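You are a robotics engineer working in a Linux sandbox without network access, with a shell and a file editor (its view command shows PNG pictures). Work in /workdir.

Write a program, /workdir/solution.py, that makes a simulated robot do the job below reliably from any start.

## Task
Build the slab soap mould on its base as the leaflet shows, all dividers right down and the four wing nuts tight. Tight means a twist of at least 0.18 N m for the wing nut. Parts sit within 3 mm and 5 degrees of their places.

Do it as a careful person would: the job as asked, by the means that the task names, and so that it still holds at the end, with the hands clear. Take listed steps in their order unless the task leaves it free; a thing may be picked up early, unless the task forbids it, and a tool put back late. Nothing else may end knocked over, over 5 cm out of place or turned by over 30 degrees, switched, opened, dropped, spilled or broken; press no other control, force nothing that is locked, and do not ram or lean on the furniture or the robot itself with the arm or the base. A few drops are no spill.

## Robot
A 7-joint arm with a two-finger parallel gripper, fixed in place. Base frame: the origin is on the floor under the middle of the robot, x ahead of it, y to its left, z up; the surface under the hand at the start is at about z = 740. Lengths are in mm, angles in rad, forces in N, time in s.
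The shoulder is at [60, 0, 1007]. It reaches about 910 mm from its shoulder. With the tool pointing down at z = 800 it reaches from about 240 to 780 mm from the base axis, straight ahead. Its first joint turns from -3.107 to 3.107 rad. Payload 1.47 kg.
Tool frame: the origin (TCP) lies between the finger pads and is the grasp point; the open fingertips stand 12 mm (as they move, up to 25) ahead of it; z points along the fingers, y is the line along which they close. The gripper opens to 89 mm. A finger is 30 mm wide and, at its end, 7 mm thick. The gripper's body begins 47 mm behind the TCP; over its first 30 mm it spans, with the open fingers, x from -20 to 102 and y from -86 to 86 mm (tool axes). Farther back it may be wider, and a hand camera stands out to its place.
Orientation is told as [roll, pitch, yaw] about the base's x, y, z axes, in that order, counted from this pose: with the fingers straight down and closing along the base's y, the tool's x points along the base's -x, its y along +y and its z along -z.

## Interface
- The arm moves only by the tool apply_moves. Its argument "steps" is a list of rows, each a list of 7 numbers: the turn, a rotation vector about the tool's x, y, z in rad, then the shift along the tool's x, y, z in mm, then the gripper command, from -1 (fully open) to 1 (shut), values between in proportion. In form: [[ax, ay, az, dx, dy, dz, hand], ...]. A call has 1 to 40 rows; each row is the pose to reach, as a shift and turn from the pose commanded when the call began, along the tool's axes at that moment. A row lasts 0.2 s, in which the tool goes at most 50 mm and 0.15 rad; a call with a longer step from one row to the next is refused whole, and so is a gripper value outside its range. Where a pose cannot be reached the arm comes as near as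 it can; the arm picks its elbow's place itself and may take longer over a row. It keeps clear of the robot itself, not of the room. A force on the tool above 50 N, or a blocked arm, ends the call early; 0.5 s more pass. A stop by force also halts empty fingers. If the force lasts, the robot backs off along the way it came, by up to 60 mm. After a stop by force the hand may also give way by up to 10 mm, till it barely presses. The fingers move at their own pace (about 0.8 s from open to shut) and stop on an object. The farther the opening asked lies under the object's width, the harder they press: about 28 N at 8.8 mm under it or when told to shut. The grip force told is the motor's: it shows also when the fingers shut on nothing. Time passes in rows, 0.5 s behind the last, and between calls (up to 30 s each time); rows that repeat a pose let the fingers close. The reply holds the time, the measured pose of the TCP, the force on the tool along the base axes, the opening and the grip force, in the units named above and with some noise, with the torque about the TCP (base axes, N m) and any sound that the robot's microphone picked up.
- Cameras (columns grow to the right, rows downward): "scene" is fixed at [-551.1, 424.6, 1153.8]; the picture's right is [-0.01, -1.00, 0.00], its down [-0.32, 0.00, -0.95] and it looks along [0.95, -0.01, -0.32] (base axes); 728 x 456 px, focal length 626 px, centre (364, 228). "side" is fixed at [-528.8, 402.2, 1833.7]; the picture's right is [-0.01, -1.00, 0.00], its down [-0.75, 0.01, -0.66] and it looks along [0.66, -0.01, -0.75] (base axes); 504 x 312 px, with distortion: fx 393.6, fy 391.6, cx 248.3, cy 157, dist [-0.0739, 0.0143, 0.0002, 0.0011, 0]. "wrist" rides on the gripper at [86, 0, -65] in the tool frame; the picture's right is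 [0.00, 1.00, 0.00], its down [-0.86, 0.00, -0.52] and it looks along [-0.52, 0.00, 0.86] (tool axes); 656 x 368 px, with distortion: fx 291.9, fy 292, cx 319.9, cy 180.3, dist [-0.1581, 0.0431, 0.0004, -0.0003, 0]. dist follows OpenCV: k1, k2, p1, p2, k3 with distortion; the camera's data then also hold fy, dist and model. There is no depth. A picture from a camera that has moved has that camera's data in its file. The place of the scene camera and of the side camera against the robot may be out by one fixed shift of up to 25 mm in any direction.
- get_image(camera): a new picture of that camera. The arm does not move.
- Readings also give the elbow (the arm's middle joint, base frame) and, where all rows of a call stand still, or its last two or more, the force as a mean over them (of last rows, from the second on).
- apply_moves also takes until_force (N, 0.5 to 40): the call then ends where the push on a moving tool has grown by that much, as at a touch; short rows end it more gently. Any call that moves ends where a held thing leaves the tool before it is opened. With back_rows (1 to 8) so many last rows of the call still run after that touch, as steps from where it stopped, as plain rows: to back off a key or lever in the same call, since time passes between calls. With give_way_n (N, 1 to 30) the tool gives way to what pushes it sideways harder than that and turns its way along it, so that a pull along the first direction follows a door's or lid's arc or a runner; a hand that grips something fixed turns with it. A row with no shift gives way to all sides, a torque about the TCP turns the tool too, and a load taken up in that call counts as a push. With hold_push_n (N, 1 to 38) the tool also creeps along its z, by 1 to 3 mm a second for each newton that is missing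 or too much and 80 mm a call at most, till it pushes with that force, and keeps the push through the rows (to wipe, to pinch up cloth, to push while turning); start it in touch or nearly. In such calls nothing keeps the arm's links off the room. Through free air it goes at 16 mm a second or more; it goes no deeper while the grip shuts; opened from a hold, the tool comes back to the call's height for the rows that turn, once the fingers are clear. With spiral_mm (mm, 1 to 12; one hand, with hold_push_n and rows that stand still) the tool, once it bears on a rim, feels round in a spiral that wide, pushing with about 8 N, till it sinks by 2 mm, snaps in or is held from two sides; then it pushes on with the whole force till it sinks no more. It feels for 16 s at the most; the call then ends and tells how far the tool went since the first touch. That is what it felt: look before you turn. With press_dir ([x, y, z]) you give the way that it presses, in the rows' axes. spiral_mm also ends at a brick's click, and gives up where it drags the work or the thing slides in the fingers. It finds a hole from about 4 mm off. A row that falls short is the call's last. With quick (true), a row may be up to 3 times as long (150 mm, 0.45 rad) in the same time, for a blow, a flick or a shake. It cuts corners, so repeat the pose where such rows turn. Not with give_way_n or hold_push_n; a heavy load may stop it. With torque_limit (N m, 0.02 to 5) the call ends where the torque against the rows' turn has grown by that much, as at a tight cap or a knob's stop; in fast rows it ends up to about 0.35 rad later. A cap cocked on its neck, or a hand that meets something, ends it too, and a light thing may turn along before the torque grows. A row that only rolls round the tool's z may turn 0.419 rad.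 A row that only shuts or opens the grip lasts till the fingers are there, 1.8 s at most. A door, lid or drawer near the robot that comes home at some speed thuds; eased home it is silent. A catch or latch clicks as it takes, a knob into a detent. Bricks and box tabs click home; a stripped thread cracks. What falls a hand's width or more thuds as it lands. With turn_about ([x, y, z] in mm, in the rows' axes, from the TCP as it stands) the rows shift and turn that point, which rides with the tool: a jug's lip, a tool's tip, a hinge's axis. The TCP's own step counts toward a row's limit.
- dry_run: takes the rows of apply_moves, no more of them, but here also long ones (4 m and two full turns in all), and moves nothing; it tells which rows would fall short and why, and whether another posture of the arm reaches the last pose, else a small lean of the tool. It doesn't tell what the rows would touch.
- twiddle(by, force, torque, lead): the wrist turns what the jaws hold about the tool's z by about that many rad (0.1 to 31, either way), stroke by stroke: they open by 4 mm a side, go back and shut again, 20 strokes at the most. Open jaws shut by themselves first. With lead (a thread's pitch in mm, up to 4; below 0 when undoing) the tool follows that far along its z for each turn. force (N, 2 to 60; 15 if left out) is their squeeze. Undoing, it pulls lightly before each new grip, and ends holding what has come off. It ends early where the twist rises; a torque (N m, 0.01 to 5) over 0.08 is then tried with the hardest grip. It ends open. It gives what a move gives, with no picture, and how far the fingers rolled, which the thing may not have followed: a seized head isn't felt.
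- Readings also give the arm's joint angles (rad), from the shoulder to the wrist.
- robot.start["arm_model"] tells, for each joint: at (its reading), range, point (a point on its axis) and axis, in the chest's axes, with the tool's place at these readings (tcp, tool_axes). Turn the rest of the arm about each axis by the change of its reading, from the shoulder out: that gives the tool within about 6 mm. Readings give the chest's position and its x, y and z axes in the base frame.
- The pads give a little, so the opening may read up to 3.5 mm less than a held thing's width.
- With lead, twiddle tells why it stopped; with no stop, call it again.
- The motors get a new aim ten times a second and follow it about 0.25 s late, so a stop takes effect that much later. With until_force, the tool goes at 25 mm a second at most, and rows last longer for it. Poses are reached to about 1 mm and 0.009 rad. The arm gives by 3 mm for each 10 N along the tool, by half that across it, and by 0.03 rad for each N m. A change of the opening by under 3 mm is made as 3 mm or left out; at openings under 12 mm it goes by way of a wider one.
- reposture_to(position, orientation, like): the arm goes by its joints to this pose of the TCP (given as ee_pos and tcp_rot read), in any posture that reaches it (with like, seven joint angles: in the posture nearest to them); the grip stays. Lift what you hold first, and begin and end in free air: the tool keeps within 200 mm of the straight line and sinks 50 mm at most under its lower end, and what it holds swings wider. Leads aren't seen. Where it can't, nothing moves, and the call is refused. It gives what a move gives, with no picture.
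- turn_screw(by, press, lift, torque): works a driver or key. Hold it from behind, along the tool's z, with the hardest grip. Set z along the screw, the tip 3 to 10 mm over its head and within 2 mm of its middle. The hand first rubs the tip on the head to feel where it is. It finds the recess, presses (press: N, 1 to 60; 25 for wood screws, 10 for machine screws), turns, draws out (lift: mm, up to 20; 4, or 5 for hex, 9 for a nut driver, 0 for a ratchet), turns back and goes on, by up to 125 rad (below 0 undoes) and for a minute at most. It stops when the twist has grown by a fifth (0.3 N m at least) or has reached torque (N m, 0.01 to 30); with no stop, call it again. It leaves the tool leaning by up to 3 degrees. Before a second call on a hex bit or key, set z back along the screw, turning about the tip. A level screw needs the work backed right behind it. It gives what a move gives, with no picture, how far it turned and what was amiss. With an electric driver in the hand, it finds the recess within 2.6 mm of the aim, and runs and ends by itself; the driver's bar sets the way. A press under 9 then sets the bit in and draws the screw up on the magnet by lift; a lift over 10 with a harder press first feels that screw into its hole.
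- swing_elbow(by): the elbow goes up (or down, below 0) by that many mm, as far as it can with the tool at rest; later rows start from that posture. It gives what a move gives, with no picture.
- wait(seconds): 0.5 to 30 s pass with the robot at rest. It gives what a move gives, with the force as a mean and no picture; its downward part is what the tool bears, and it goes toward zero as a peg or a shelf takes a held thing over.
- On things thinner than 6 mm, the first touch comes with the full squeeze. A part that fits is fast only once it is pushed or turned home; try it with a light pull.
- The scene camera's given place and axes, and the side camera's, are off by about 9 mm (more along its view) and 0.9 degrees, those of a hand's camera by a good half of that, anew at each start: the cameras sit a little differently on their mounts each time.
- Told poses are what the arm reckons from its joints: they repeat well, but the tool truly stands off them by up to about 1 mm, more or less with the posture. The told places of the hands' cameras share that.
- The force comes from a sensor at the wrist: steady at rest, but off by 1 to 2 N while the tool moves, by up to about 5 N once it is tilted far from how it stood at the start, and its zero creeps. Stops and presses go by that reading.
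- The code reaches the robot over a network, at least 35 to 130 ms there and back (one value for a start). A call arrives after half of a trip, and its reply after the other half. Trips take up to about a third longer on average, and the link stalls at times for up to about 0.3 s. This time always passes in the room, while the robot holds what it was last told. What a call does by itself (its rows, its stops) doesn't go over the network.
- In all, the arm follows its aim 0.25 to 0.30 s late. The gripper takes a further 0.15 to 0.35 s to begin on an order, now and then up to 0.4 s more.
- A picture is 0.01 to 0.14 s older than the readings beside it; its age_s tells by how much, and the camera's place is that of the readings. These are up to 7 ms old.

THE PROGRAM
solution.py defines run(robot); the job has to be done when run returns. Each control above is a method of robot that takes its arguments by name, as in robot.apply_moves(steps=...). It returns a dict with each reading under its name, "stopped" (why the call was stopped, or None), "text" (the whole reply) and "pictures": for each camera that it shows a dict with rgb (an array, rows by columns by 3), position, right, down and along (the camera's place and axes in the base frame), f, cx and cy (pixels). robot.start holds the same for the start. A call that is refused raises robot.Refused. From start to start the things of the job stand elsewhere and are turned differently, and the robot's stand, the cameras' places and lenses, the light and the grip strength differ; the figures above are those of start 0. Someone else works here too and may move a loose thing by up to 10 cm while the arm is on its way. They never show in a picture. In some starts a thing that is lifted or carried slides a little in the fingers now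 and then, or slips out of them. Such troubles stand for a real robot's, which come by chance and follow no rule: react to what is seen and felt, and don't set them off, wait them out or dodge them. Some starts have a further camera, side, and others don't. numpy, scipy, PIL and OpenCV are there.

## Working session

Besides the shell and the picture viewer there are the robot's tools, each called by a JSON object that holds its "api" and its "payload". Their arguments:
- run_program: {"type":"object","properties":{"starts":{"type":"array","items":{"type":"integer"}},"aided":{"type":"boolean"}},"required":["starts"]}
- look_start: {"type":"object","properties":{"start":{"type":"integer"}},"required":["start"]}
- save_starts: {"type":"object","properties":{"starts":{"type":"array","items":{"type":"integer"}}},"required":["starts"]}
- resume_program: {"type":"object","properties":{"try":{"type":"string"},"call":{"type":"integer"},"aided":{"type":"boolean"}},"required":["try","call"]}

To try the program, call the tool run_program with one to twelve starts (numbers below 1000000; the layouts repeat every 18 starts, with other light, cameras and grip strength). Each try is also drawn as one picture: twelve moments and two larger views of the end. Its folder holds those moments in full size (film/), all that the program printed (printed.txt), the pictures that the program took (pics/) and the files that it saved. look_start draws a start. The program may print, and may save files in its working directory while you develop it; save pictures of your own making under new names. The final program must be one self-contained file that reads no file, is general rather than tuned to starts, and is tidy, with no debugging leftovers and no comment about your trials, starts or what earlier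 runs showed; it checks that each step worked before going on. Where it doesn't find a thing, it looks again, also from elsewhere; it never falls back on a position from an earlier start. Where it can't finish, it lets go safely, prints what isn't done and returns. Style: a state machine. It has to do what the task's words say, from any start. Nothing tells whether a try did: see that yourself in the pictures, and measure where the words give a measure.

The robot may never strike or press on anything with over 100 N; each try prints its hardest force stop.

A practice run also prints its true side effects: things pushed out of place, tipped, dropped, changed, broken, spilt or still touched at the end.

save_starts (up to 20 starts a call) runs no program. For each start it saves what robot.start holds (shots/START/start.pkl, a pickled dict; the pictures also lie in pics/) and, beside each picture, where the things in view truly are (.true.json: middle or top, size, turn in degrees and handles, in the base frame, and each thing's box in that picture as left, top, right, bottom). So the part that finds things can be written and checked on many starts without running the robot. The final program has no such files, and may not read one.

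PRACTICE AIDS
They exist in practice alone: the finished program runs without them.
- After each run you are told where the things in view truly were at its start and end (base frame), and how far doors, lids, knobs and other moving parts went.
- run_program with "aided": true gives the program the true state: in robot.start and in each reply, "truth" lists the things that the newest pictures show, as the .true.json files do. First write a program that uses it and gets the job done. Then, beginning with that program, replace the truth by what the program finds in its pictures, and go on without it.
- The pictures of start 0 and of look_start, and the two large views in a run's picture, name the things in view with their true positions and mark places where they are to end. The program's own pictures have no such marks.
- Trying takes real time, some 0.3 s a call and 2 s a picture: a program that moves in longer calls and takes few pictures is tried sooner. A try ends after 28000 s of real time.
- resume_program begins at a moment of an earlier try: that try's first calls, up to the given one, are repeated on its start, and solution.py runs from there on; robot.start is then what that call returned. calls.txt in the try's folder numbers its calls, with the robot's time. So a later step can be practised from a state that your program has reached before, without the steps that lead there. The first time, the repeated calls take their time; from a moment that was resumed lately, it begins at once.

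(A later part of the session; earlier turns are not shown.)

```bash
cd /workdir; cat src/00_head.py src/10_geometry.py src/20_kinematics.py src/30_parts.py
```

```text
"""Builds the slab soap mould: boards, dividers, clamp bars and wing nuts.

Lengths are in mm and angles in rad. A pose is a 4 x 4 matrix in the robot's base frame.
A part's own frame has its origin in the middle of its underside, x along its length,
z up and, for the boards, the grooves on +y.
"""
import heapq
import itertools
import math

import cv2
import numpy as np
from scipy import ndimage, optimize
from scipy.spatial.transform import Rotation

TABLE = 740.0
UP = np.array([0.0, 0.0, 1.0])


class Setback(Exception):
    """A step did not work; it may be tried again."""


# ---------------------------------------------------------------- geometry

def spin(vector):
    """Rotation matrix of a rotation vector."""
    return cv2.Rodrigues(np.asarray(vector, float))[0]


def spin_of(matrix):
    """Rotation vector of a rotation matrix or of a pose."""
    return Rotation.from_matrix(matrix[..., :3, :3]).as_rotvec()


def pose(x=0.0, y=0.0, z=0.0, yaw=0.0, pitch=0.0, roll=0.0):
    out = np.eye(4)
    out[:3, :3] = spin([0, 0, yaw]) @ spin([0, pitch, 0]) @ spin([roll, 0, 0])
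    out[:3, 3] = x, y, z
    return out


def nudge(six):
    """Pose of a shift and a rotation vector."""
    out = np.eye(4)
    out[:3, :3] = spin(six[3:])
    out[:3, 3] = six[:3]
    return out


def inverse(frame):
    return np.linalg.inv(frame)


def place(frame, points):
    return np.asarray(points, float) @ frame[:3, :3].T + frame[:3, 3]


def lifted(frame, height):
    return pose(z=height) @ frame


def heading(frame):
    return math.atan2(frame[1, 0], frame[0, 0])


def wrap(angle, period=2 * math.pi):
    return (angle + period / 2) % period - period / 2


def apart(a, b):
    """Level distance between two poses."""
    return float(np.linalg.norm(a[:2, 3] - b[:2, 3]))


def unit(vectors):
    return vectors / np.maximum(np.linalg.norm(vectors, axis=-1, keepdims=True), 1e-9)


class Boxes:
    """A set of boxes: their poses, half sizes and a skin that is laid round each."""

    def __init__(self, frames, halves, skins=0.0):
        self.frames = np.asarray(frames, float).reshape(-1, 4, 4)
        self.halves = np.asarray(halves, float).reshape(-1, 3)
        self.skins = np.zeros(len(self.halves)) + skins

    @classmethod
    def spanning(cls, *spans):
        """Boxes along the axes, each given as (x0, x1, y0, y1, z0, z1)."""
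        spans = np.array(spans, float).reshape(-1, 3, 2)
        return cls([pose(*middle) for middle in spans.mean(2)], abs(np.diff(spans)) / 2)

    @classmethod
    def joined(cls, sets):
        sets = [cls([], []), *sets]
        return cls(*(np.concatenate([getattr(s, name) for s in sets])
                     for name in ("frames", "halves", "skins")))

    def at(self, frames):
        """The set as carried by one pose, or a copy of it for each of several poses."""
        frames = np.reshape(frames, (-1, 1, 4, 4))
        count = len(frames)
        return Boxes(frames @ self.frames, np.tile(self.halves, (count, 1)),
                     np.tile(self.skins, count))

    def grown(self, skin):
        return Boxes(self.frames, self.halves, self.skins + skin)

    def gaps(self, others, enough=80.0):
        """For each box, a lower bound of its distance from all the others."""
        out = np.full(len(self.halves), enough)
        local = np.einsum("mji,nmj->nmi", others.frames[:, :3, :3],
                          self.frames[:, None, :3, 3] - others.frames[None, :, :3, 3])
        rough = np.linalg.norm(np.maximum(abs(local) - others.halves, 0), axis=2)
        rough -= (np.linalg.norm(self.halves, axis=1) + self.skins)[:, None] + others.skins
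        i, j = np.nonzero(rough < enough)
        turn = np.einsum("kji,kjl->kil", self.frames[i, :3, :3], others.frames[j, :3, :3])
        mine = (abs(np.einsum("kil,kl->ki", turn, local[i, j])) - self.halves[i]
                - np.einsum("kil,kl->ki", abs(turn), others.halves[j]))
        theirs = (abs(local[i, j]) - others.halves[j]
                  - np.einsum("kil,ki->kl", abs(turn), self.halves[i]))
        gap = np.maximum(*(np.linalg.norm(np.maximum(g, 0), axis=1) + np.minimum(g.max(1), 0)
                           for g in (mine, theirs)))
        np.minimum.at(out, i, gap - self.skins[i] - others.skins[j])
        return out

    def hide(self, eye, points):
        """Which of the points a box hides from the eye."""
        turn = self.frames[:, :3, :3]
        start = np.einsum("mji,mj->mi", turn, eye - self.frames[:, :3, 3])
        way = np.einsum("mji,nj->nmi", turn, points - eye)
        way[abs(way) < 1e-9] = 1e-9
        reach = (self.halves + self.skins[:, None]) * np.sign(way)
        enter, leave = ((-reach - start) / way).max(2), ((reach - start) / way).min(2)
        return ((enter < leave) & (enter < 1) & (leave > 0)).any(1)


# ---------------------------------------------------------------- the arm's build

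FINGERS_DOWN = pose(pitch=math.pi)
CAMERA_IN_TOOL = np.array([[0, -0.8562, -0.5166, 86.3], [1, 0, 0, 0],
                           [0, -0.5166, 0.8562, -65.4], [0, 0, 0, 1.0]])
WIDEST = 88.8
JOINT_STEPS = np.array([[60, 0, 1007], [0, 0, 0], [0, 0, 293], [52.5, 0, 0],
                        [-77.5, 0, 342.5], [0, 0, 0], [-76, 0, 97]], float)
TOOL_ON_FLANGE = pose(z=149.8, yaw=math.pi)
SHOULDER = JOINT_STEPS[0]
LOWEST = np.array([-3.054, -2.024, -3.054, -0.052, -3.054, -1.658, -3.054])
HIGHEST = np.array([3.054, 2.059, 3.054, 3.159, 3.054, 3.106, 3.054])
SWINGS = (0.0, -0.35, 0.35, -0.8, 0.8)
# Balls that cover the links: link, middle in that link's frame, radius.
LINK_BALLS = [(2, (0, 0, -140), 70), (2, (10, 0, -60), 70), (3, (0, 0, 0), 92),
              (3, (-60, 0, 70), 70), (4, (0, 0, -200), 55), (4, (0, 0, -140), 55),
              (4, (0, 0, -75), 64), (5, (0, 0, 0), 72), (6, (0, 0, -95), 56),
              (6, (0, 0, -45), 50), (6, (0, 0, 5), 46)]


def links(joints):
    """Poses of the seven links and of the tool for each row of joint angles."""
    joints = np.atleast_2d(joints)
    out = np.empty((len(joints), 8, 4, 4))
    frame = np.eye(4)
    for k in range(7):
        step = np.tile(np.eye(4), (len(joints), 1, 1))
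        a, b = (2, 0) if k % 2 else (0, 1)
        step[:, a, a] = step[:, b, b] = np.cos(joints[:, k])
        step[:, b, a] = np.sin(joints[:, k])
        step[:, a, b] = -step[:, b, a]
        step[:, :3, 3] = JOINT_STEPS[k]
        out[:, k] = frame = frame @ step
    out[:, 7] = frame @ TOOL_ON_FLANGE
    return out


def solve_joints(tools, joints, rounds=25):
    """Joint angles for the tool poses, keeping the third joint; and which rows got there."""
    joints = np.array(joints, float)
    for _ in range(rounds):
        chain = links(joints)
        miss = np.c_[(tools[:, :3, 3] - chain[:, 7, :3, 3]) / 300,
                     spin_of(tools[:, :3, :3] @ chain[:, 7, :3, :3].transpose(0, 2, 1))]
        axes = np.stack([chain[:, k, :3, 1 if k % 2 else 2] for k in range(7)], 1)
        arms = (chain[:, 7:, :3, 3] - chain[:, :7, :3, 3]) / 300
        slopes = np.concatenate([np.cross(axes, arms), axes], 2)
        slopes[:, 2] = 0
        normal = slopes @ slopes.transpose(0, 2, 1) + 1e-4 * np.eye(7)
        change = np.linalg.solve(normal, slopes @ miss[..., None])[..., 0]
        joints += change / np.maximum(1, abs(change).max(1, keepdims=True) / 0.4)
        joints[:, 3] = np.maximum(joints[:, 3], 0.5)
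    joints[:, 4::2] = wrap(joints[:, 4::2])
    inside = (joints > LOWEST + 0.12) & (joints < HIGHEST - 0.12)
    return joints, inside.all(1) & (np.linalg.norm(miss, axis=1) < 1e-3) & (joints[:, 3] > 0.6)


def postures(tools, swing):
    """Elbow-up joint angles for the tool poses with the third joint at swing."""
    tools = np.reshape(tools, (-1, 4, 4))
    wrist = tools[:, :3, 3] - 247 * tools[:, :3, 2] - SHOULDER
    bearing = np.arctan2(wrist[:, 1], wrist[:, 0])
    seed = np.tile([0, 0.3, 0, 1.6, 0, 1.2, 0.0], (len(tools), 1))
    seed[:, 2] = swing
    seed[:, 0] = bearing - 0.7 * seed[:, 2]
    seed[:, 6] = bearing - np.arctan2(tools[:, 1, 1], tools[:, 0, 1]) - math.pi / 2
    return solve_joints(tools, seed)


def tip_reach(opening):
    """How far the fingertips stand ahead of the TCP."""
    return math.sqrt(55 ** 2 - (35.5 - (WIDEST - opening) / 2) ** 2) - 30.0


def finger_boxes(opening):
    tip, half = tip_reach(opening), opening / 2
    spans = []
    for side in (-1, 1):
        spans += [(-15, 15, side * half, side * (half + 6.5), tip - 11, tip),
                  (-15, 15, side * half, side * (half + 12.5), tip - 45, tip - 11),
                  (-15, 15, side * half, side * (half + 28), tip - 65, tip - 45)]
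    return Boxes.spanning(*spans)


def hand_boxes(opening):
    wide = 50 + 36 * opening / WIDEST
    body = Boxes.spanning((-20, 20, -wide, wide, -90, -40), (-36, 36, -50, 50, -140, -50),
                          (-54, -36, -25, 25, -120, -78), (68, 110, -22, 22, -102, -58),
                          (30, 80, -12, 12, -135, -85))
    return Boxes.joined([finger_boxes(opening), body])


def clearance(joints, hand, obstacles):
    """Least gap between the arm, with the given boxes on its tool, and the obstacles."""
    chain = links(joints)
    count = len(chain)
    balls = np.stack([chain[:, link] @ pose(*middle) for link, middle, _ in LINK_BALLS], 1)
    radii = np.tile([ball[2] for ball in LINK_BALLS], count)
    arm = Boxes(balls, np.zeros((len(radii), 3)), radii)
    return np.minimum(arm.gaps(obstacles).reshape(count, -1).min(1),
                      hand.at(chain[:, 7]).gaps(obstacles).reshape(count, -1).min(1))


# ---------------------------------------------------------------- the parts

# Weights of red, green and blue under which a part's top outshines what lies round it.
PALE = (0.34, 0.33, 0.33)
WOOD = (0.7, 0.0, -0.7)
DARK_WOOD = (1.2, -1.4, -0.3)
GREEN = (-1.0, 2.0, -1.0)
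STEEL = (1.5, 0.0, -0.5)

PLATE = 21.5
STUD_TOP = 103.0
STUDS = [(x, y) for y in (-90.0, 90.0) for x in (-134.0, 134.0)]
CROSS_GROOVES = (-66.0, -22.0, 22.0, 66.0)
LONG_GROOVES = (-27.0, 27.0)
END_GROOVE = 114.0
RACK_FLOOR = 6.0
# The share of the rack that holds one divider, in that divider's frame.
RACK_SLOT = Boxes.spanning((-62, 62, -15, 15, -RACK_FLOOR, 0),
                           (-57, -38, -15, 15, 0, 14), (38, 57, -15, 15, 0, 14))


class Kind:
    """A kind of part: its solid and points along the rims of its top faces.

    A rim is (outline, height, drop): the face lies to the left of the outline, and the
    wall under it is drop deep.
    """

    def __init__(self, name, size, tint, spans, rims, spacing=4.0):
        self.name, self.size, self.tint = name, np.array(size, float), np.array(tint)
        self.solid = Boxes.spanning(*spans)
        points, inward, drops = [], [], []
        for outline, height, drop in rims:
            corners = np.c_[np.array(outline, float), np.full(len(outline), height)]
            for a, b in zip(corners, np.roll(corners, -1, 0)):
                length = np.linalg.norm(b - a)
                count = max(round(length / spacing), 2 if length > 3.5 else 1)
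                margin = min(1.5, length * 0.4) if count > 1 else length / 2
                for along in np.linspace(margin, length - margin, count):
                    points.append(a + (b - a) * along / length)
                    inward.append(np.cross(UP, b - a) / length)
                    drops.append(drop)
        self.points, self.inward, self.drops = map(np.array, (points, inward, drops))


def oblong(x0, x1, width):
    return [(x0, -width / 2), (x1, -width / 2), (x1, width / 2), (x0, width / 2)]


def hole(x, diameter):
    angles = -np.arange(12) * math.pi / 6
    return np.c_[np.cos(angles), np.sin(angles)] * diameter / 2 / math.cos(math.pi / 12) + (x, 0)


def board_kind(name, length, thick, grooves, depth, holes):
    outline = oblong(-length / 2, length / 2, thick)
    for x, width in sorted(grooves, reverse=True):
        outline[-1:-1] = [(x + width / 2, thick / 2), (x + width / 2, thick / 2 - depth),
                          (x - width / 2, thick / 2 - depth), (x - width / 2, thick / 2)]
    rims = [(outline, 50, 50)] + [(hole(x, 9), 50, 50) for x in holes]
    solid = [(-length / 2, length / 2, -thick / 2, thick / 2, 0, 50)]
    return Kind(name, (length, thick, 50), WOOD, solid, rims)


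def divider_kind(name, length, tab, slots, tint):
    cuts = sorted([-length / 2, length / 2, -tab / 2, tab / 2]
                  + [x + side for x in slots for side in (-2.5, 2.5)])
    rims = [(oblong(a, b, 4), 46, 46) for a, b in zip(cuts[::2], cuts[1::2])]
    rims.append((oblong(-tab / 2, tab / 2, 4), 66, 20))
    solid = [(-length / 2, length / 2, -2, 2, 0, 46), (-tab / 2, tab / 2, -2, 2, 46, 66)]
    return Kind(name, (length, 4, 66), tint, solid, rims, spacing=3.0)


BASE = Kind("base", (314, 210, PLATE), PALE,
            [(-158, 158, -106, 106, 0, PLATE)]
            + [(x - 4, x + 4, y - 4, y + 4, PLATE, STUD_TOP) for x, y in STUDS],
            [(oblong(-157, 157, 210), PLATE, PLATE)], spacing=6.0)
SIDE = board_kind("side board", 308, 22,
                  [(x, 5) for x in CROSS_GROOVES] + [(-END_GROOVE, 13), (END_GROOVE, 13)],
                  5, (-134, 134))
END = board_kind("end board", 166, 12, [(x, 5) for x in LONG_GROOVES], 4, ())
LONG = divider_kind("long divider", 222, 26, CROSS_GROOVES, GREEN)
CROSS = divider_kind("cross divider", 166, 30, (), PALE)
BAR = Kind("clamp bar", (210, 40, 15), DARK_WOOD, [(-105, 105, -20, 20, 0, 15)],
           [(oblong(-105, 105, 40), 15, 15), (hole(-90, 10), 15, 15), (hole(90, 10), 15, 15)])
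NUT = Kind("wing nut", (39, 4, 20), STEEL,
           [(-8, 8, -8, 8, 0, 10), (-19.5, -7.5, -2, 2, 2, 20), (7.5, 19.5, -2, 2, 2, 20)],
           [(hole(0, 15.6)[::-1], 10, 0), (hole(0, 8.2), 10, 0)])


class Part:
    """One part: where it is, the grips that failed on it, and its seat once it is built in."""

    def __init__(self, kind, frame):
        self.kind, self.frame, self.seat = kind, frame, None
        self.spurned, self.sighted = [], False

    @property
    def solid(self):
        return self.kind.solid.at(self.frame)


def solids(parts, but=None):
    return Boxes.joined(part.solid for part in parts if part is not but)


def carry_along(parts, frame):
    """Moves the first part to the pose, and the others with it."""
    move = frame @ inverse(parts[0].frame)
    for part in parts:
        part.frame = move @ part.frame
```

```bash
cd /workdir; cat src/40_camera.py src/50_finding.py
```

```text
# ---------------------------------------------------------------- pictures

class Lens:
    """What is learnt about a camera: how it truly sits, and its white balance."""

    def __init__(self):
        self.mount = np.eye(4)
        self.gain = np.ones(3, np.float32)


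class View:
    """A picture with its camera; for the wrist camera also the hand that is in it."""

    def __init__(self, picture, lens, tool=None, opening=WIDEST):
        self.rgb, self.lens, self.tool = picture["rgb"], lens, tool
        axes = np.array([picture["right"], picture["down"], picture["along"]]).T
        self.told = nudge(np.r_[picture["position"], spin_of(axes)])
        self.focal = np.array([picture["f"], picture.get("fy", picture["f"])])
        self.centre = np.array([picture["cx"], picture["cy"]]) - 0.5
        self.dist = np.array(picture.get("dist", np.zeros(5)), float)
        self.size = np.array(self.rgb.shape[1::-1])
        self.jitter = np.eye(4)
        self.hand = Boxes([], []) if tool is None else finger_boxes(opening).at(tool).grown(2.5)

    @property
    def frame(self):
        return self.told @ self.lens.mount @ self.jitter

    @property
    def eye(self):
        return self.frame[:3, 3]

    @property
    def light(self):
        """The picture in linear light."""
        return (self.rgb.astype(np.float32) / 160) ** 2 * self.lens.gain

    def tinted(self, tint):
        return self.light @ np.float32(tint)

    def project(self, points):
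        """Pixels of the points; far outside the picture for those beyond the lens's field."""
        local = place(inverse(self.frame), points)
        x, y = np.moveaxis(local[..., :2] / np.maximum(local[..., 2:], 1e-3), -1, 0)
        r = x * x + y * y
        k1, k2, p1, p2, k3 = self.dist
        bend = 1 + r * (k1 + r * (k2 + r * k3))
        out = np.stack([x * bend + 2 * p1 * x * y + p2 * (r + 2 * x * x),
                        y * bend + 2 * p2 * x * y + p1 * (r + 2 * y * y)], -1)
        return np.where(r[..., None] < 3, out * self.focal + self.centre, -1e3)

    def shows(self, pixels, border=3):
        return ((pixels > border) & (pixels < self.size - 1 - border)).all(-1)

    def cover(self, boxes):
        """Mask of the pixels that the boxes cover."""
        mask = np.zeros(self.rgb.shape[:2], np.uint8)
        signs = np.array([s for s in itertools.product((-1, 0, 1), repeat=3) if any(s)])
        for frame, half, skin in zip(boxes.frames, boxes.halves, boxes.skins):
            pixels = self.project(place(frame, signs * (half + skin)))
            pixels = pixels[pixels[:, 0] != -1e3]
            if len(pixels) > 2:
                cv2.fillConvexPoly(mask, cv2.convexHull(np.int32(np.round(pixels))), 1)
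        return mask > 0

    def at(self, image, points, hidden=None):
        """Values of an image of this view at a grid of points; NaN where it shows none."""
        blind = self.cover(self.hand) if hidden is None else self.cover(self.hand) | hidden
        image = image.astype(np.float32)
        image[blind] = np.nan
        pixels = self.project(points).astype(np.float32)
        return cv2.remap(image, pixels, None, cv2.INTER_LINEAR,
                         borderMode=cv2.BORDER_CONSTANT, borderValue=(np.nan,) * 4)


class Edges:
    """The rims of a part in one view, and the picture's slopes across them.

    by_part and by_camera tell how the rims move in the picture with small changes of the
    pivot, a pose that carries the part, and of the camera's pose.
    """

    STEP = 0.25

    def __init__(self, part, view, others, reach, pivot):
        kind, frame = part.kind, part.frame
        points, inward = place(frame, kind.points), kind.inward @ frame[:3, :3].T
        pixels = view.project(points)
        moves = np.stack([view.project(points + 0.05 * axis) - pixels for axis in np.eye(3)], -1)
        moves /= 0.05
        along = unit(np.einsum("nij,nj->ni", moves, np.cross(inward, frame[:3, 2])))
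        across = np.c_[-along[:, 1], along[:, 0]]
        pull = np.einsum("ni,nij->nj", across, moves)
        sign = np.sign((pull * inward).sum(1))[:, None]
        across, pull = across * sign, pull * sign
        wall = -(pull @ frame[:3, 2]) * kind.drops
        clear = view.shows(pixels, reach + 2) & ~((wall < -0.4) & (wall > -3))
        clear &= ~Boxes.joined([others.grown(1.2), part.solid.grown(-0.3), view.hand]).hide(
            view.eye, points)
        self.count = int(clear.sum())
        points, pixels, along, across, pull = (
            a[clear] for a in (points, pixels, along, across, pull))
        self.offsets = np.arange(-reach, reach + 0.01, self.STEP)
        self.slopes = self._slopes(view.tinted(kind.tint), pixels, along, across, reach)
        local = pull @ pivot[:3, :3]
        self.by_part = np.c_[local, np.cross(place(inverse(pivot), points), local)]
        local = pull @ view.frame[:3, :3]
        self.by_camera = -np.c_[local, np.cross(place(inverse(view.frame), points), local)]

    def _slopes(self, image, pixels, along, across, reach):
        if not self.count:
            return np.zeros((0, len(self.offsets)))
        offsets = np.arange(-reach - 2, reach + 2.01, self.STEP)
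        lines = pixels[:, None] + offsets[:, None] * across[:, None]
        profile = sum(cv2.remap(image, np.float32(lines + k * along[:, None]), None,
                                cv2.INTER_CUBIC) for k in (-0.8, 0, 0.8)) / 3
        return ndimage.gaussian_filter1d(profile, 2.6, order=1)[:, 8:-8] / self.STEP

    def support(self, changes):
        """How well the picture bears out each of some small changes of the part's pose."""
        index = np.round((changes @ self.by_part.T - self.offsets[0]) / self.STEP).astype(int)
        inside = (index >= 0) & (index < len(self.offsets))
        strength = np.tanh(self.slopes / 0.12)
        return (strength[np.arange(self.count), index * inside] * inside).sum(1)

    def found(self, near):
        """Offsets in pixels of the strongest edges near the rims, and which are real."""
        slopes, rows = self.slopes, np.arange(self.count)
        peaks = (slopes[:, 1:-1] >= slopes[:, :-2]) & (slopes[:, 1:-1] > slopes[:, 2:])
        worth = peaks * slopes[:, 1:-1] * np.exp(-0.5 * (self.offsets[1:-1] / near) ** 2)
        best = worth.argmax(1) + 1
        a, b, c = (slopes[rows, best + k] for k in (-1, 0, 1))
        fine = np.clip((a - c) / (2 * np.minimum(a - 2 * b + c, -1e-9)), -1, 1)
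        return self.offsets[best] + fine * self.STEP, (b > 0.02) & (worth.max(1) > 0)


def robust_solve(design, wanted, spread, so_far, tolerance):
    """Least squares that lets outliers go, with a prior of the given spread on the total."""
    change = np.zeros(len(spread))
    for k in range(8):
        scale = tolerance * max(1, 3 - k)
        weights = 1 / (1 + ((wanted - design @ change) / scale) ** 2) ** 2 / tolerance ** 2
        normal = design.T @ (design * weights[:, None]) + np.diag(spread ** -2.0)
        change = np.linalg.solve(normal, design.T @ (weights * wanted) - so_far / spread ** 2)
    return change


def on_table(shift, turn):
    """Spread of a pose for a part that rests on something level."""
    return np.array([shift, shift, 1e-3, 1e-6, 1e-6, turn])


def fit(parts, views, others, spread):
    """Moves the parts, as one, onto their edges in the views, by up to about twice the spread.

    Returns the share of their rims that the pictures bear out.
    """
    first = parts[0]
    length = first.kind.size[0] / 2
    reaches = spread * [1, 1, 1, length, length, length]
    nearest = min(np.linalg.norm(view.eye - first.frame[:3, 3]) for view in views)
    scale = views[0].focal[0] / max(nearest - first.kind.size[2], 70)

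    def all_edges(reach):
        return [Edges(part, view, Boxes.joined([others, solids(parts, part)]), reach, first.frame)
                for part in parts for view in views]

    axes = [np.zeros(1)] * 6
    for k in np.argsort(-reaches)[:3]:
        axes[k] = np.linspace(-2, 2, 2 * min(int(1.4 * reaches[k] * scale), 10) + 1) * spread[k]
        axes[k] -= axes[k].mean()
    changes = np.array(list(itertools.product(*axes)))
    edges = all_edges(min(math.ceil(3.5 * reaches.max() * scale) + 2, 40))
    support = sum(e.support(changes) for e in edges)
    total = changes[np.argmax(support - 0.5 * ((changes / spread) ** 2).sum(1))]
    carry_along(parts, first.frame @ nudge(total))
    for near in (3.0, 2.0, 1.2, 1.2):
        edges = all_edges(5)
        offsets, real = map(np.concatenate, zip(*(e.found(near) for e in edges)))
        design = np.concatenate([e.by_part for e in edges])[real]
        change = robust_solve(design, offsets[real], spread, total, near / 3)
        carry_along(parts, first.frame @ nudge(change))
        total = total + change
    return (abs(offsets[real] - design @ change) < 0.8).sum() / max(len(offsets), 25)


def calibrate(parts, views, nears):
    """Fits the parts and the way the wrist camera truly sits on the hand, all at once."""
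    lens = views[0].lens
    spread = np.r_[[8, 8, 12, 0.015, 0.015, 0.015],
                   np.tile([20, 20, 0.4, 1e-6, 1e-6, 0.1], len(parts)),
                   np.tile([0.2, 0.2, 0.2, 4e-4, 4e-4, 4e-4], len(views))]
    total = np.zeros(len(spread))
    for near in nears:
        rows, wanted = [], []
        for (i, part), (j, view) in itertools.product(enumerate(parts), enumerate(views)):
            edges = Edges(part, view, solids(parts, part), math.ceil(2 * near) + 1, part.frame)
            offsets, real = edges.found(near)
            block = np.zeros((edges.count, len(spread) // 6, 6))
            block[:, 0] = block[:, 1 + len(parts) + j] = edges.by_camera
            block[:, 1 + i] = edges.by_part
            rows.append(block.reshape(-1, len(spread))[real])
            wanted.append(offsets[real])
        design, wanted = np.concatenate(rows), np.concatenate(wanted)
        change = robust_solve(design, wanted, spread, total, near / 3)
        total += change
        steps = [nudge(six) for six in change.reshape(-1, 6)]
        lens.mount = lens.mount @ steps[0]
        for part, step in zip(parts, steps[1:]):
            part.frame = part.frame @ step
        for view, step in zip(views, steps[1 + len(parts):]):
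            view.jitter = view.jitter @ step
    return float(np.median(abs(wanted - design @ change)))


# ---------------------------------------------------------------- finding things

BENCH_DEPTH = 700.0
BENCH_SPAN = 1100.0
RELIEF_CELL = 3.0
WALL_GAP = 18.0


def balance_on_brightest(views):
    """Sets a first white balance: the brighter pixels are mostly wall, paper and base."""
    light = np.concatenate([view.light[::3, ::3].reshape(-1, 3) for view in views])
    total = light.sum(1)
    views[0].lens.gain /= np.median(light[total > np.percentile(total, 70)], 0)


def bench_colour(view):
    """Mask of the pixels that have the blue of the bench."""
    red, green, blue = np.moveaxis(cv2.GaussianBlur(view.light, (0, 0), 0.8) + 0.004, -1, 0)
    return (blue > 1.75 * red) & (blue > 1.3 * green) & (blue > 0.03)


def level_grid(frame, x0, x1, y0, y1, cell, height=0.0):
    """Points of a level grid in the frame; its columns run along x and its rows along y."""
    x, y = np.meshgrid(np.arange(x0, x1, cell), np.arange(y0, y1, cell))
    return place(frame, np.dstack([x, y, np.full_like(x, height)]))


def find_bench(views):
    """Pose of the bench: origin at its near right corner, x to the right, y to the back."""
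    grid = level_grid(pose(z=TABLE), -400, 1150, -700, 1150, 3.0)
    seen = np.array([view.at(bench_colour(view), grid) for view in views])
    blue = (np.nan_to_num(seen) > 0.5).any(0)
    blue = ndimage.binary_opening(blue, iterations=2)
    labels, _ = ndimage.label(ndimage.binary_dilation(blue, iterations=8))
    sizes = np.bincount(labels[blue], minlength=2)
    if sizes.max() < 3000:
        return None
    points = grid[blue & (labels == sizes.argmax())][:, :2]
    best = (0, None)
    for yaw in np.radians(np.arange(-180, 45, 0.5)):
        depth = points @ [-math.sin(yaw), math.cos(yaw)]
        before = np.cumsum(np.bincount(np.int32(np.maximum(depth, 0) / 2), minlength=350))
        sharpness = before[56:350] - 1.3 * before[50:344]
        if sharpness.max() > best[0]:
            right = np.sort(points @ [math.cos(yaw), math.sin(yaw)])[-10]
            front = 2 * (51 + sharpness.argmax())
            best = (sharpness.max(), pose(z=TABLE, yaw=yaw) @ pose(right, front))
    return best[1]


def aimed_at(point, distance, yaw, pitch):
    """Tool pose whose camera looks at the point; the camera stands out towards yaw.

    The pitch swings the fingertips towards the camera's side: at 0.54 it looks straight down.
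    """
    tool = pose(yaw=yaw + math.pi, pitch=pitch) @ FINGERS_DOWN
    camera = tool @ CAMERA_IN_TOOL
    return pose(*(point - distance * camera[:3, 2] - camera[:3, 3])) @ tool


def blend(views, values, grid):
    """The mean of the views' values at a level grid; steep and near views count most."""
    total, weights = 0.0, 1e-12
    for view, value in zip(views, values):
        way = view.eye - grid
        weight = np.isfinite(value) * (300 * way[..., 2] / (way ** 2).sum(-1)) ** 6
        total, weights = total + np.nan_to_num(value) * weight, weights + weight
    return np.float32(np.where(weights > 1e-6, total / weights, np.nan))


def top_view(views, tint, grid):
    """What the views show at a level grid, under a tint; NaN where none shows it."""
    return blend(views, (view.at(view.tinted(tint), grid) for view in views), grid)


def oblongs(image, length, width, band, count):
    """The likeliest places of a bright oblong in an image: (column, row, angle), best first."""
    side = int(np.hypot(*image.shape))
    middle = np.array(image.shape[::-1]) / 2
    image = np.nan_to_num(image, nan=np.nanmedian(image))
    found = []
    for angle in np.arange(-math.pi / 2, math.pi / 2, min(0.04, 3.5 / length)):
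        turn = spin([0, 0, angle])[:2, :2]
        back = np.c_[turn, middle - turn @ [side / 2, side / 2]]
        turned = cv2.warpAffine(image, back, (side, side), borderMode=cv2.BORDER_REPLICATE,
                                flags=cv2.INTER_LINEAR | cv2.WARP_INVERSE_MAP)
        along = cv2.blur(turned, (int(length / 3) | 1, 1))
        across = cv2.blur(turned, (1, int(width * 0.8) | 1))
        along = np.tanh(4 * (np.roll(along, -band, 0) - np.roll(along, band, 0)))
        across = np.tanh(4 * (np.roll(across, -band - 1, 1) - np.roll(across, band + 1, 1)))
        steps = [-sign * np.roll(along, (-sign * round(width / 2), round(k * length / 3)), (0, 1))
                 for sign in (-1, 1) for k in (-1, 0, 1)]
        steps += [-sign * np.roll(across, -sign * round(length / 2), 1) for sign in (-1, 1)]
        score = np.minimum.reduce(steps) + sum(steps) / 8
        for _ in range(count):
            _, best, _, (x, y) = cv2.minMaxLoc(score)
            found.append((best, *(back @ [x, y, 1]), angle))
            cv2.circle(score, (x, y), int(width / 2 + 8), -9.0, -1)
    picked = []
    for _, x, y, angle in sorted(found, reverse=True):
        if len(picked) < count and all(math.hypot(x - a, y - b) > width / 2 + 8
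                                       for a, b, _ in picked):
            picked.append((x, y, angle))
    return picked


def face_grooves(part, views):
    """Turns a board's pose round if the pictures show its grooves on the other side."""
    grooves = CROSS_GROOVES + (-END_GROOVE, END_GROOVE) if part.kind is SIDE else LONG_GROOVES
    inset = part.kind.size[1] / 2 - 2
    spots = place(part.frame, [[(x, y, 50) for x in grooves] for y in (inset, -inset)])
    grooved, plain = top_view(views, WOOD, spots)
    if np.nansum(grooved - plain) > 0:
        part.frame = part.frame @ pose(yaw=math.pi)


def candidates(kind, count, views, area):
    """Rough places of parts of a kind in an area, given as (pose, x0, x1, y0, y1)."""
    frame, x0, x1, y0, y1 = area
    length, width, height = kind.size
    foot, height = (RACK_FLOOR, 46.0) if kind in (LONG, CROSS) else (0.0, height)
    cell = min(max(width / 6, 1.0), 4.0 if kind is BASE else 2.0)
    image = top_view(views, kind.tint, level_grid(frame, x0, x1, y0, y1, cell, foot + height))
    if not np.isfinite(image).any():
        return []
    return [Part(kind, frame @ pose(x0 + column * cell, y0 + row * cell, foot, angle))
            for column, row, angle in oblongs(image, length / cell, width / cell, 2, count)]


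def find_base(views, area):
    """Finds the base, and learns from it how the wrist camera sits and what is white."""
    lens, nothing = views[0].lens, Boxes([], [])
    for base in candidates(BASE, 3, views, area):
        fit([base], views, nothing, on_table(6, 0.015))
        calibrate([base], views, (8, 5, 3, 2, 1.2))
        if fit([base], views, nothing, on_table(1, 0.005)) > 0.7:
            plate = level_grid(base.frame, -110, 110, -70, 70, 10, PLATE)
            lens.gain /= [np.nanmedian(top_view(views, tint, plate)) for tint in np.eye(3)]
            return base
        lens.mount = np.eye(4)
    return None


def find_parts(kind, count, views, area, known):
    """Looks for up to so many parts of a kind besides the known ones."""
    rated = []
    for part in candidates(kind, count + 4, views, area):
        if kind in (SIDE, END):
            face_grooves(part, views)
        rated.append((fit([part], views, solids(known), on_table(2, 0.015)), part))
    parts = []
    for share, part in sorted(rated, key=lambda pair: -pair[0]):
        is_free = part.solid.gaps(solids([*known, *parts])).min() > -1.5
        if share > 0.6 and len(parts) < count and is_free:
            parts.append(part)
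    return parts


def relief(views, bench):
    """A grid over the bench, and the heights under which no view sees through to its blue."""
    grid = level_grid(bench, -BENCH_SPAN, -4, 4, BENCH_DEPTH - 20, RELIEF_CELL)
    clear = [ndimage.binary_erosion(bench_colour(view)) & ~view.cover(view.hand) for view in views]
    heights = np.zeros(grid.shape[:2])
    solid = np.argwhere(heights == 0)
    for height in range(2, 280, 8):
        for view, mask in zip(views, clear):
            pixels = view.project(grid[tuple(solid.T)] + UP * height)
            free = view.shows(pixels)
            free[free] = mask[tuple(np.int32(np.round(pixels[free])).T[::-1])]
            solid = solid[~free]
        heights[tuple(solid.T)] = height + 8
    return grid, heights


def leaflet_at(points, bench):
    """The leaning leaflet's boxes, if the footprint has its long straight front edge."""
    x, y = place(inverse(bench), points)[:, :2].T
    columns = np.int32(np.round((x - x.min()) / RELIEF_CELL))
    front = ndimage.minimum(y, columns, np.arange(columns.max() + 1))
    if not 380 < len(front) * RELIEF_CELL < 520:
        return None
    along = x.min() + RELIEF_CELL * np.arange(len(front))
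    slope = np.median(front[50:-15] - front[15:-50]) / (35 * RELIEF_CELL)
    line = np.median(front - slope * along) + slope * along
    on_line = np.flatnonzero(abs(front - line) < 6)
    if len(on_line) < 0.6 * len(front):
        return None
    first, last = on_line[[0, -1]]
    foot = bench @ pose(along[first], line[first], yaw=math.atan(slope), roll=math.radians(62))
    width = max(math.hypot(along[last] - along[first], line[last] - line[first]), 420)
    return Boxes.spanning((0, width, 0, 305, -120, 0)).at(foot)


def columns_over(points, heights, bench):
    """Upright boxes, side by side, round a thing of unknown shape."""
    local = place(inverse(bench), points)[:, :2]
    tiles = np.floor((local - local.max(0)) / 27 - 1e-6)
    spans = []
    for tile in np.unique(tiles, axis=0):
        inside = (tiles == tile).all(1)
        (x0, y0), (x1, y1) = local[inside].min(0), local[inside].max(0)
        if np.linalg.norm(points[inside][0, :2] - SHOULDER[:2]) < 950:
            spans.append((x0, x1, y0, y1, 0, np.percentile(heights[inside], 90)))
    return Boxes.spanning(*spans).at(bench)


def footprint(boxes, grid, margin):
    """Mask of the grid's points that lie under the boxes or within the margin of them."""
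    mask = np.zeros(grid.shape[:2], bool)
    for frame, half in zip(boxes.frames, boxes.halves):
        mask |= (abs(place(inverse(frame), grid)[..., :2]) < half[:2] + margin).all(-1)
    return mask


def other_things(views, bench, known):
    """Boxes round the leaflet, and round whatever else stands besides the known boxes."""
    grid, heights = relief(views, bench)
    unknown = (heights > 0) & ~footprint(known, grid, 16)
    labels, count = ndimage.label(ndimage.binary_opening(unknown))
    leaflets, clutter = [], []
    for label in range(1, count + 1):
        points, tops = grid[labels == label], heights[labels == label]
        is_small = np.ptp(points, axis=0).max() < 60 and np.median(tops) < 30
        is_thin = ndimage.distance_transform_edt(labels == label).max() * RELIEF_CELL <= 12
        is_wall = place(inverse(bench), points)[:, 0].min() > -60
        if is_small or is_thin or is_wall:
            continue
        leaflet = leaflet_at(points, bench)
        if leaflet:
            leaflets.append(leaflet)
        else:
            clutter.append(columns_over(points, tops, bench))
    return Boxes.joined(leaflets), Boxes.joined(clutter)
```

```bash
cd /workdir; cat src/55_nuts.py src/60_arm.py src/70_scene.py
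```

```text
# ---------------------------------------------------------------- finding the nuts

WING = [(7, 9), (11.5, 18.7), (15.7, 19.8), (19.5, 16.5), (19.5, 12), (11.5, 3.5), (7.5, 1.5)]
NUT_PIECES = [np.array([(side * x, y, z) for x, z in WING for y in (-2, 2)]) for side in (-1, 1)]
NUT_PIECES.append(np.array([(x, y, z) for x, y in hole(0, 15.4) for z in (0, 10)]))
# How a nut rests on the bench: on its foot, or on its side.
UPRIGHT = np.eye(4)
LYING = pose(0, 10, 8, roll=math.pi / 2)


def greyness(view):
    """For each pixel, from 0 for the bench's blue to 1 for bare metal."""
    red, green, blue = np.moveaxis(cv2.GaussianBlur(view.light, (0, 0), 0.6) + 0.003, -1, 0)
    bench = np.median((red / blue)[bench_colour(view)])
    grey = np.clip(1.7 * (red / blue - bench) / (1 - bench) - 0.2, 0, 1)
    return np.where((red > 1.6 * blue) | (green > 1.35 * np.maximum(red, blue)), np.nan, grey)


class Patch:
    """The bench round a point as one view shows it, to be compared with the outline of a nut."""

    CELL, HALF = 0.4, 48.0

    def __init__(self, view, point, bench):
        self.frame = bench @ pose(*place(inverse(bench), point)[:2])
        self.eye = place(inverse(self.frame), view.eye)
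        grid = level_grid(self.frame, -self.HALF, self.HALF, -self.HALF, self.HALF, self.CELL)
        self.grey = view.at(greyness(view), grid)
        x, y, _ = np.moveaxis(place(inverse(bench), grid), -1, 0)
        self.known = np.isfinite(self.grey) & (x < -3) & (y > 2)
        self.evidence = np.float32(np.where(self.known, self.grey - 0.4, 0))

    def outline(self, frame):
        """How much of each cell a nut hides, at a pose in the patch's frame."""
        mask = np.zeros(self.grey.shape, np.uint8)
        for piece in NUT_PIECES:
            way = place(frame, piece) - self.eye
            shadow = (self.eye[:2] - way[:, :2] * self.eye[2] / way[:, 2:] + self.HALF) / self.CELL
            cv2.fillConvexPoly(mask, cv2.convexHull(np.int32(16 * shadow)), 255, cv2.LINE_AA, 4)
        return np.float32(mask) / 255

    def misfit(self, guess, rest):
        return -(self.outline(pose(*guess[:2], 0, guess[2]) @ rest) * self.evidence).sum()

    def best_for(self, rest):
        """(misfit, pose) of the nut that fits best among those that rest in the given way."""
        starts, shift = [], int(18 / self.CELL)
        for yaw in np.arange(0, math.pi if rest is UPRIGHT else 2 * math.pi, 0.21):
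            template = self.outline(pose(yaw=yaw) @ rest)[shift:-shift, shift:-shift]
            scores = cv2.matchTemplate(self.evidence, template, cv2.TM_CCORR)
            _, best, _, spot = cv2.minMaxLoc(scores)
            starts.append((best, *((np.array(spot) - shift) * self.CELL), yaw))
        start = np.array(max(starts)[1:])
        options = {"initial_simplex": np.vstack([start, start + np.diag([1, 1, 0.08])]),
                   "xatol": 0.01, "fatol": 1}
        result = optimize.minimize(self.misfit, start, (rest,), "Nelder-Mead", options=options)
        return result.fun, self.frame @ pose(*result.x[:2], 0, result.x[2]) @ rest

    def overlap(self, nut):
        """How well the nut explains what is seen round it, from 0 to 1."""
        model = self.outline(inverse(self.frame) @ nut.frame)
        gaps = cv2.distanceTransform(np.uint8(model < 0.5), cv2.DIST_L2, 3) * self.CELL
        model, grey = (image[self.known & (gaps < 5)] for image in (model, self.grey))
        return float(np.minimum(model, grey).sum() / (np.maximum(model, grey).sum() + 200))


def fit_nut(view, point, bench):
    """The nut that best explains the picture round a point, and how well it does."""
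    patch = Patch(view, point, bench)
    nut = Part(NUT, min(map(patch.best_for, (UPRIGHT, LYING)), key=lambda pair: pair[0])[1])
    return nut, patch.overlap(nut)


def find_nuts(count, views, bench, known):
    """Looks for up to so many nuts on the bench, outside the known boxes."""
    cell = 2.0
    grid = level_grid(bench, -BENCH_SPAN, -4, 4, BENCH_DEPTH - 140, cell, 8.0)
    seen = (view.at(greyness(view), grid, view.cover(known.grown(2))) for view in views)
    grey = np.nan_to_num(blend(views, seen, grid)) > 0.45
    labels, blobs = ndimage.label(ndimage.binary_dilation(grey, iterations=2))
    rated = []
    for label in range(1, blobs + 1):
        points = grid[grey & (labels == label)]
        if 90 < len(points) * cell ** 2 < 900 and np.ptp(points, axis=0).max() < 65:
            middle = points.mean(0)
            showing = [view for view in views if view.shows(view.project(middle), 15)
                       and unit(view.eye - middle)[2] > 0.8
                       and not Boxes.joined([known, view.hand]).hide(view.eye, middle[None])[0]]
            showing.sort(key=lambda view: unit(middle - view.eye)[2])
            fits = [fit_nut(view, middle, bench) for view in showing[:2]]
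            rated += sorted(fits, key=lambda pair: -pair[1])[:1]
    nuts = []
    for nut, overlap in sorted(rated, key=lambda pair: -pair[1]):
        if overlap > 0.58 and all(apart(nut.frame, other.frame) > 20 for other in nuts):
            nuts.append(nut)
    return nuts[:count]


def is_upright(nut):
    return nut.frame[2, 2] > 0.9


# ---------------------------------------------------------------- moving the arm

def best_posture(tools, hand, obstacles, room):
    """Joint angles for a row of tool poses, all with one swing of the elbow, or None."""
    best, best_worth = None, -math.inf
    for swing in SWINGS:
        joints, reached = postures(tools, swing)
        if not reached.all() or abs(np.diff(joints, axis=0)).max(initial=0) > 2.5:
            continue
        gap = clearance(joints, hand, obstacles).min()
        worth = min(gap, 30) - 10 * abs(swing) - 60 * max(abs(joints[:, 6]).max() - 2.7, 0)
        if gap >= room and worth > best_worth:
            best, best_worth = joints, worth
        if best_worth > 29:
            break
    return best


def plan_route(start, goal, hand, obstacles):
    """Joint waypoints from start to goal that keep away from the obstacles, or None."""
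    ends = np.array([start, goal])
    end_gaps = clearance(ends, hand, obstacles)
    end_tools = links(ends)[:, 7]

    def length(a, b):
        return np.linalg.norm((a - b) * [500, 500, 200, 350, 150, 200, 110], axis=-1)

    def is_free(a, b):
        joints = np.linspace(a, b, int(length(a, b) / 15) + 2)
        needed = (end_gaps - 2 + 0.15 * length(joints[:, None], ends)).min(1)
        return (clearance(joints, hand, obstacles) >= np.minimum(needed, 30)).all()

    if is_free(start, goal):
        return [goal]
    tools, seeds = [], []
    for tool, joints in zip(end_tools, ends):
        inward = unit(np.r_[SHOULDER[:2] - tool[:2, 3], 0])
        for rise, back in ((50, 0), (120, 0), (60, 40), (120, 80), (200, 120), (60, 160)):
            tools.append(pose(*(inward * back + UP * rise)) @ tool)
            seeds.append(joints)
    near_ends, reached = solve_joints(np.array(tools), seeds)
    upright = np.array([[first, 0, bearing - first, 1.6, 0, 1.54, roll]
                        for bearing in np.linspace(-0.4, 1.7, 8) for roll in ends[:, 6]
                        for first in (start[0], bearing) if abs(bearing - first) < 2.9])
    nodes = np.concatenate([near_ends[reached], upright])
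    nodes = np.concatenate([ends, nodes[clearance(nodes, hand, obstacles) > 12]])
    queue, done = [(0.0, 0.0, [0])], set()
    while queue:
        _, cost, path = heapq.heappop(queue)
        here = path[-1]
        if here in done or (here and not is_free(nodes[path[-2]], nodes[here])):
            continue
        if here == 1:
            return list(nodes[path[1:]])
        done.add(here)
        for k in set(range(len(nodes))) - done:
            so_far = cost + length(nodes[here], nodes[k]) + 100
            heapq.heappush(queue, (so_far + length(nodes[k], goal), so_far, path + [k]))
    return None


class Arm:
    """The robot's controls in terms of poses, with its newest readings."""

    def __init__(self, robot):
        self.robot = robot
        self.lens = Lens()
        self.read(robot.start)
        self.aim = self.tool
        self.opening = self.width

    def read(self, reply):
        roll, pitch, yaw = reply["tcp_rot"]
        self.tool = pose(*reply["ee_pos"], yaw, pitch, roll) @ FINGERS_DOWN
        self.joints = np.array(reply["joint angles"])
        self.force, self.torque = np.array(reply["ft_force"]), np.array(reply["torque"])
        self.width, self.stopped = reply["grip_width"], reply["stopped"]

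    def follow(self, poses, **options):
        """Takes the tool through the poses, a row each. Tells whether it got to the end."""
        shut = min(max(1 - 2 * self.opening / WIDEST, -1), 1)
        shifts = [inverse(self.aim) @ frame for frame in poses]
        rows = [[*map(float, spin_of(shift)), *map(float, shift[:3, 3]), shut] for shift in shifts]
        self.read(self.robot.apply_moves(steps=rows, **options))
        start, self.aim = self.aim, poses[-1]
        if self.stopped and "until_force" in options:
            way = unit(self.aim[:3, 3] - start[:3, 3])
            self.aim = pose(*(way * (way @ (self.tool[:3, 3] - self.aim[:3, 3])))) @ self.aim
        elif self.stopped or "hold_push_n" in options:
            self.aim = self.tool
        return self.is_on_aim(12, 0.04) and not self.stopped

    def is_on_aim(self, shift, turn):
        """Whether the tool stands so near its aim; if not, its pose counts as the aim."""
        miss = inverse(self.aim) @ self.tool
        if np.linalg.norm(miss[:3, 3]) > shift or np.linalg.norm(spin_of(miss)) > turn:
            self.aim = self.tool
            return False
        return True

    def glide(self, goal, step=25.0, turn=0.12, **options):
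        """Takes the tool to the goal along a straight line."""
        shift = inverse(self.aim) @ goal
        six = np.r_[shift[:3, 3], spin_of(shift)]
        count = int(max(np.linalg.norm(six[:3]) / step, np.linalg.norm(six[3:]) / turn)) + 1
        poses = [self.aim @ nudge(six * k / count) for k in range(1, count + 1)]
        return all(self.follow(poses[k:k + 40], **options) for k in range(0, count, 40))

    def rise(self, height, **options):
        return self.glide(lifted(self.aim, height), **options)

    def roll(self, angle, step, lead=0.0, **options):
        """Turns the tool about its own axis, clockwise for a positive angle, like a screw."""
        count = int(abs(angle) / step) + 1
        angles = np.arange(1, count + 1) * angle / count
        return self.follow([self.aim @ pose(z=lead * a / (2 * math.pi), yaw=a) for a in angles],
                           **options)

    def set_opening(self, opening):
        self.opening = opening
        self.follow([self.aim] * 2)

    def travel(self, goal, hand, obstacles):
        """Goes to the goal's joint angles round the obstacles."""
        route = plan_route(self.joints, goal, hand, obstacles)
        if route is None:
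            raise Setback("no clear way for the arm")
        for start, end in zip([self.joints] + route, route):
            count = int(abs(end - start)[:6].max() / 0.9) + 1
            for here, there in itertools.pairwise(np.linspace(start, end, count + 1)):
                try:
                    self.repose(there)
                except self.robot.Refused:
                    self.trace(here, there)

    def trace(self, start, end):
        """Takes the tool along the way that it has between two postures."""
        count = int(abs(end - start) @ [25, 25, 25, 20, 10, 10, 8]) + 1
        poses = list(links(np.linspace(start, end, count + 1)[1:])[:, 7])
        if not all(self.follow(poses[k:k + 20]) for k in range(0, count, 20)):
            raise Setback("the arm could not follow its way")

    def repose(self, joints):
        goal = links(joints)[0, 7]
        angles = Rotation.from_matrix((goal @ FINGERS_DOWN)[:3, :3]).as_euler("xyz")
        self.read(self.robot.reposture_to(position=goal[:3, 3].tolist(),
                                          orientation=angles.tolist(), like=joints.tolist()))
        self.aim = self.tool if self.stopped else goal
        if self.stopped:
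            raise Setback(f"the arm was stopped on its way ({self.stopped})")

    def rest(self, seconds=0.5):
        self.read(self.robot.wait(seconds=seconds))

    def picture(self):
        self.rest()
        self.is_on_aim(1.6, 0.012)
        picture = self.robot.get_image(camera="wrist")["pictures"]["wrist"]
        return View(picture, self.lens, self.tool, max(self.width, 0))


# ---------------------------------------------------------------- the scene

QUARTER = math.pi / 2
# The leaflet's steps: each kind of part with its seats in the base's frame.
SEATS = {SIDE: [pose(0, -90, PLATE), pose(0, 90, PLATE, math.pi)],
         END: [pose(side * END_GROOVE, 0, PLATE, side * QUARTER) for side in (-1, 1)],
         LONG: [pose(0, y, PLATE) for y in LONG_GROOVES],
         CROSS: [pose(x, 0, PLATE, QUARTER) for x in CROSS_GROOVES],
         BAR: [pose(x, 0, PLATE + 50, QUARTER) for x in (-134, 134)],
         NUT: [pose(x, y, PLATE + 65) for x, y in STUDS]}
# The kind whose grooves take a part's ends; the other parts go on the studs.
GUIDES = {END: SIDE, LONG: END, CROSS: SIDE}
# The column under the shoulder and the pole of the robot's stand.
STAND = Boxes.spanning((0, 120, -60, 60, 0, 920), (-135, -85, 110, 160, 0, 2000))


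def reach_to(frame):
    return apart(frame, pose(*SHOULDER))


def bearing_of(point):
    return math.atan2(point[1] - SHOULDER[1], point[0] - SHOULDER[0])


class Scene:
    """What is known of the bench and of the things on it."""

    def __init__(self, bench):
        self.bench = bench
        self.rack = self.leaflet = Boxes([], [])
        self.clutter = Boxes.spanning((-2500, 0, 0, BENCH_DEPTH, 0, 150),
                                      (-2500, 0, 250, BENCH_DEPTH, 0, 275)).at(bench)
        self.base = None
        self.loose, self.built = [], []

    @property
    def mould(self):
        return [self.base, *self.built] if self.base else []

    @property
    def parts(self):
        return self.mould + self.loose

    def update(self, views):
        """Finds the mould, the loose parts and the other things anew in views of the bench."""
        area = (self.bench, -BENCH_SPAN, 0, -40, 560)
        if self.base is None:
            self.base = find_base(views, area)
        elif fit(self.mould, views, Boxes([], []), on_table(4, 0.03)) < 0.5:
            raise Setback("the mould is not where it was")
        if self.base is None:
            raise Setback("the base is not to be seen")
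        self.loose = []
        for kind in SEATS:
            if kind is not NUT and self.free_seats(kind):
                near = (self.bench, -560, 0, -20, 560) if kind in (LONG, CROSS) else area
                self.loose += find_parts(kind, len(self.free_seats(kind)), views, near, self.parts)
        slots = [part.frame for part in self.loose if part.kind in (LONG, CROSS)]
        self.rack = Boxes.joined([self.rack, RACK_SLOT.at(slots)])
        known = Boxes.joined([solids(self.parts), self.rack])
        self.leaflet, self.clutter = other_things(views, self.bench, known)
        known = Boxes.joined([known, self.leaflet, self.clutter])
        self.loose += find_nuts(len(self.free_seats(NUT)), views, self.bench, known)

    def obstacles(self, but=None, sunk=0.0):
        """All that the arm has to avoid; the clutter, whose height is a bound, can be sunk."""
        room = Boxes.spanning((WALL_GAP, 500, -1500, 1200, -800, 1500),
                              (-2500, 500, BENCH_DEPTH, 1200, -800, 1500),
                              (-2500, 0, 0, BENCH_DEPTH, -200, 0)).at(self.bench)
        return Boxes.joined([room, STAND, self.rack, self.leaflet, self.clutter.at(pose(z=-sunk)),
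                             solids(self.parts, but)])

    def is_free(self, boxes, but, margin):
        """Whether the boxes stand over the bench and clear of all things but the given parts."""
        others = Boxes.joined([self.rack, self.leaflet, self.clutter,
                               solids(part for part in self.parts if part not in but)])
        local = inverse(self.bench) @ boxes.frames
        extent = np.einsum("nij,nj->ni", abs(local[:, :2, :3]), boxes.halves)
        return (boxes.gaps(others).min() > margin and (local[:, 0, 3] + extent[:, 0]).max() < -margin
                and (local[:, 1, 3] - extent[:, 1]).min() > margin)

    def free_seats(self, kind):
        """The seats for a kind of part that are not yet taken, the nearest first."""
        taken = [part.seat for part in self.built if part.kind is kind]
        free = [seat for seat in SEATS[kind] if all(apart(seat, other) > 1 for other in taken)]
        return sorted(free, key=lambda seat: reach_to(self.base.frame @ seat))

    def due(self):
        """The kind of part that is to be built in next, or None."""
        return next((kind for kind in SEATS if self.free_seats(kind)), None)

    def guides(self, kind):
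        return [part for part in self.built if part.kind is GUIDES.get(kind)]

    def target(self, kind, seat):
        """Pose that a part has to take in its seat, going by the parts that guide it."""
        guides = self.guides(kind)
        if not guides:
            return self.base.frame @ seat
        ends = []
        for end in place(seat, [(-kind.size[0] / 2, 0, 0), (kind.size[0] / 2, 0, 0)]):
            guide = min(guides, key=lambda part: np.linalg.norm(part.seat[:3, 3] - end))
            ends.append(place(guide.frame @ inverse(guide.seat), end))
        along = ends[1] - ends[0]
        return pose(*np.mean(ends, 0), math.atan2(along[1], along[0]))

    def entry(self, kind):
        """How high over its seat a part first meets what guides it."""
        return 50.0 if kind in GUIDES else STUD_TOP - SEATS[kind][0][2, 3]
```

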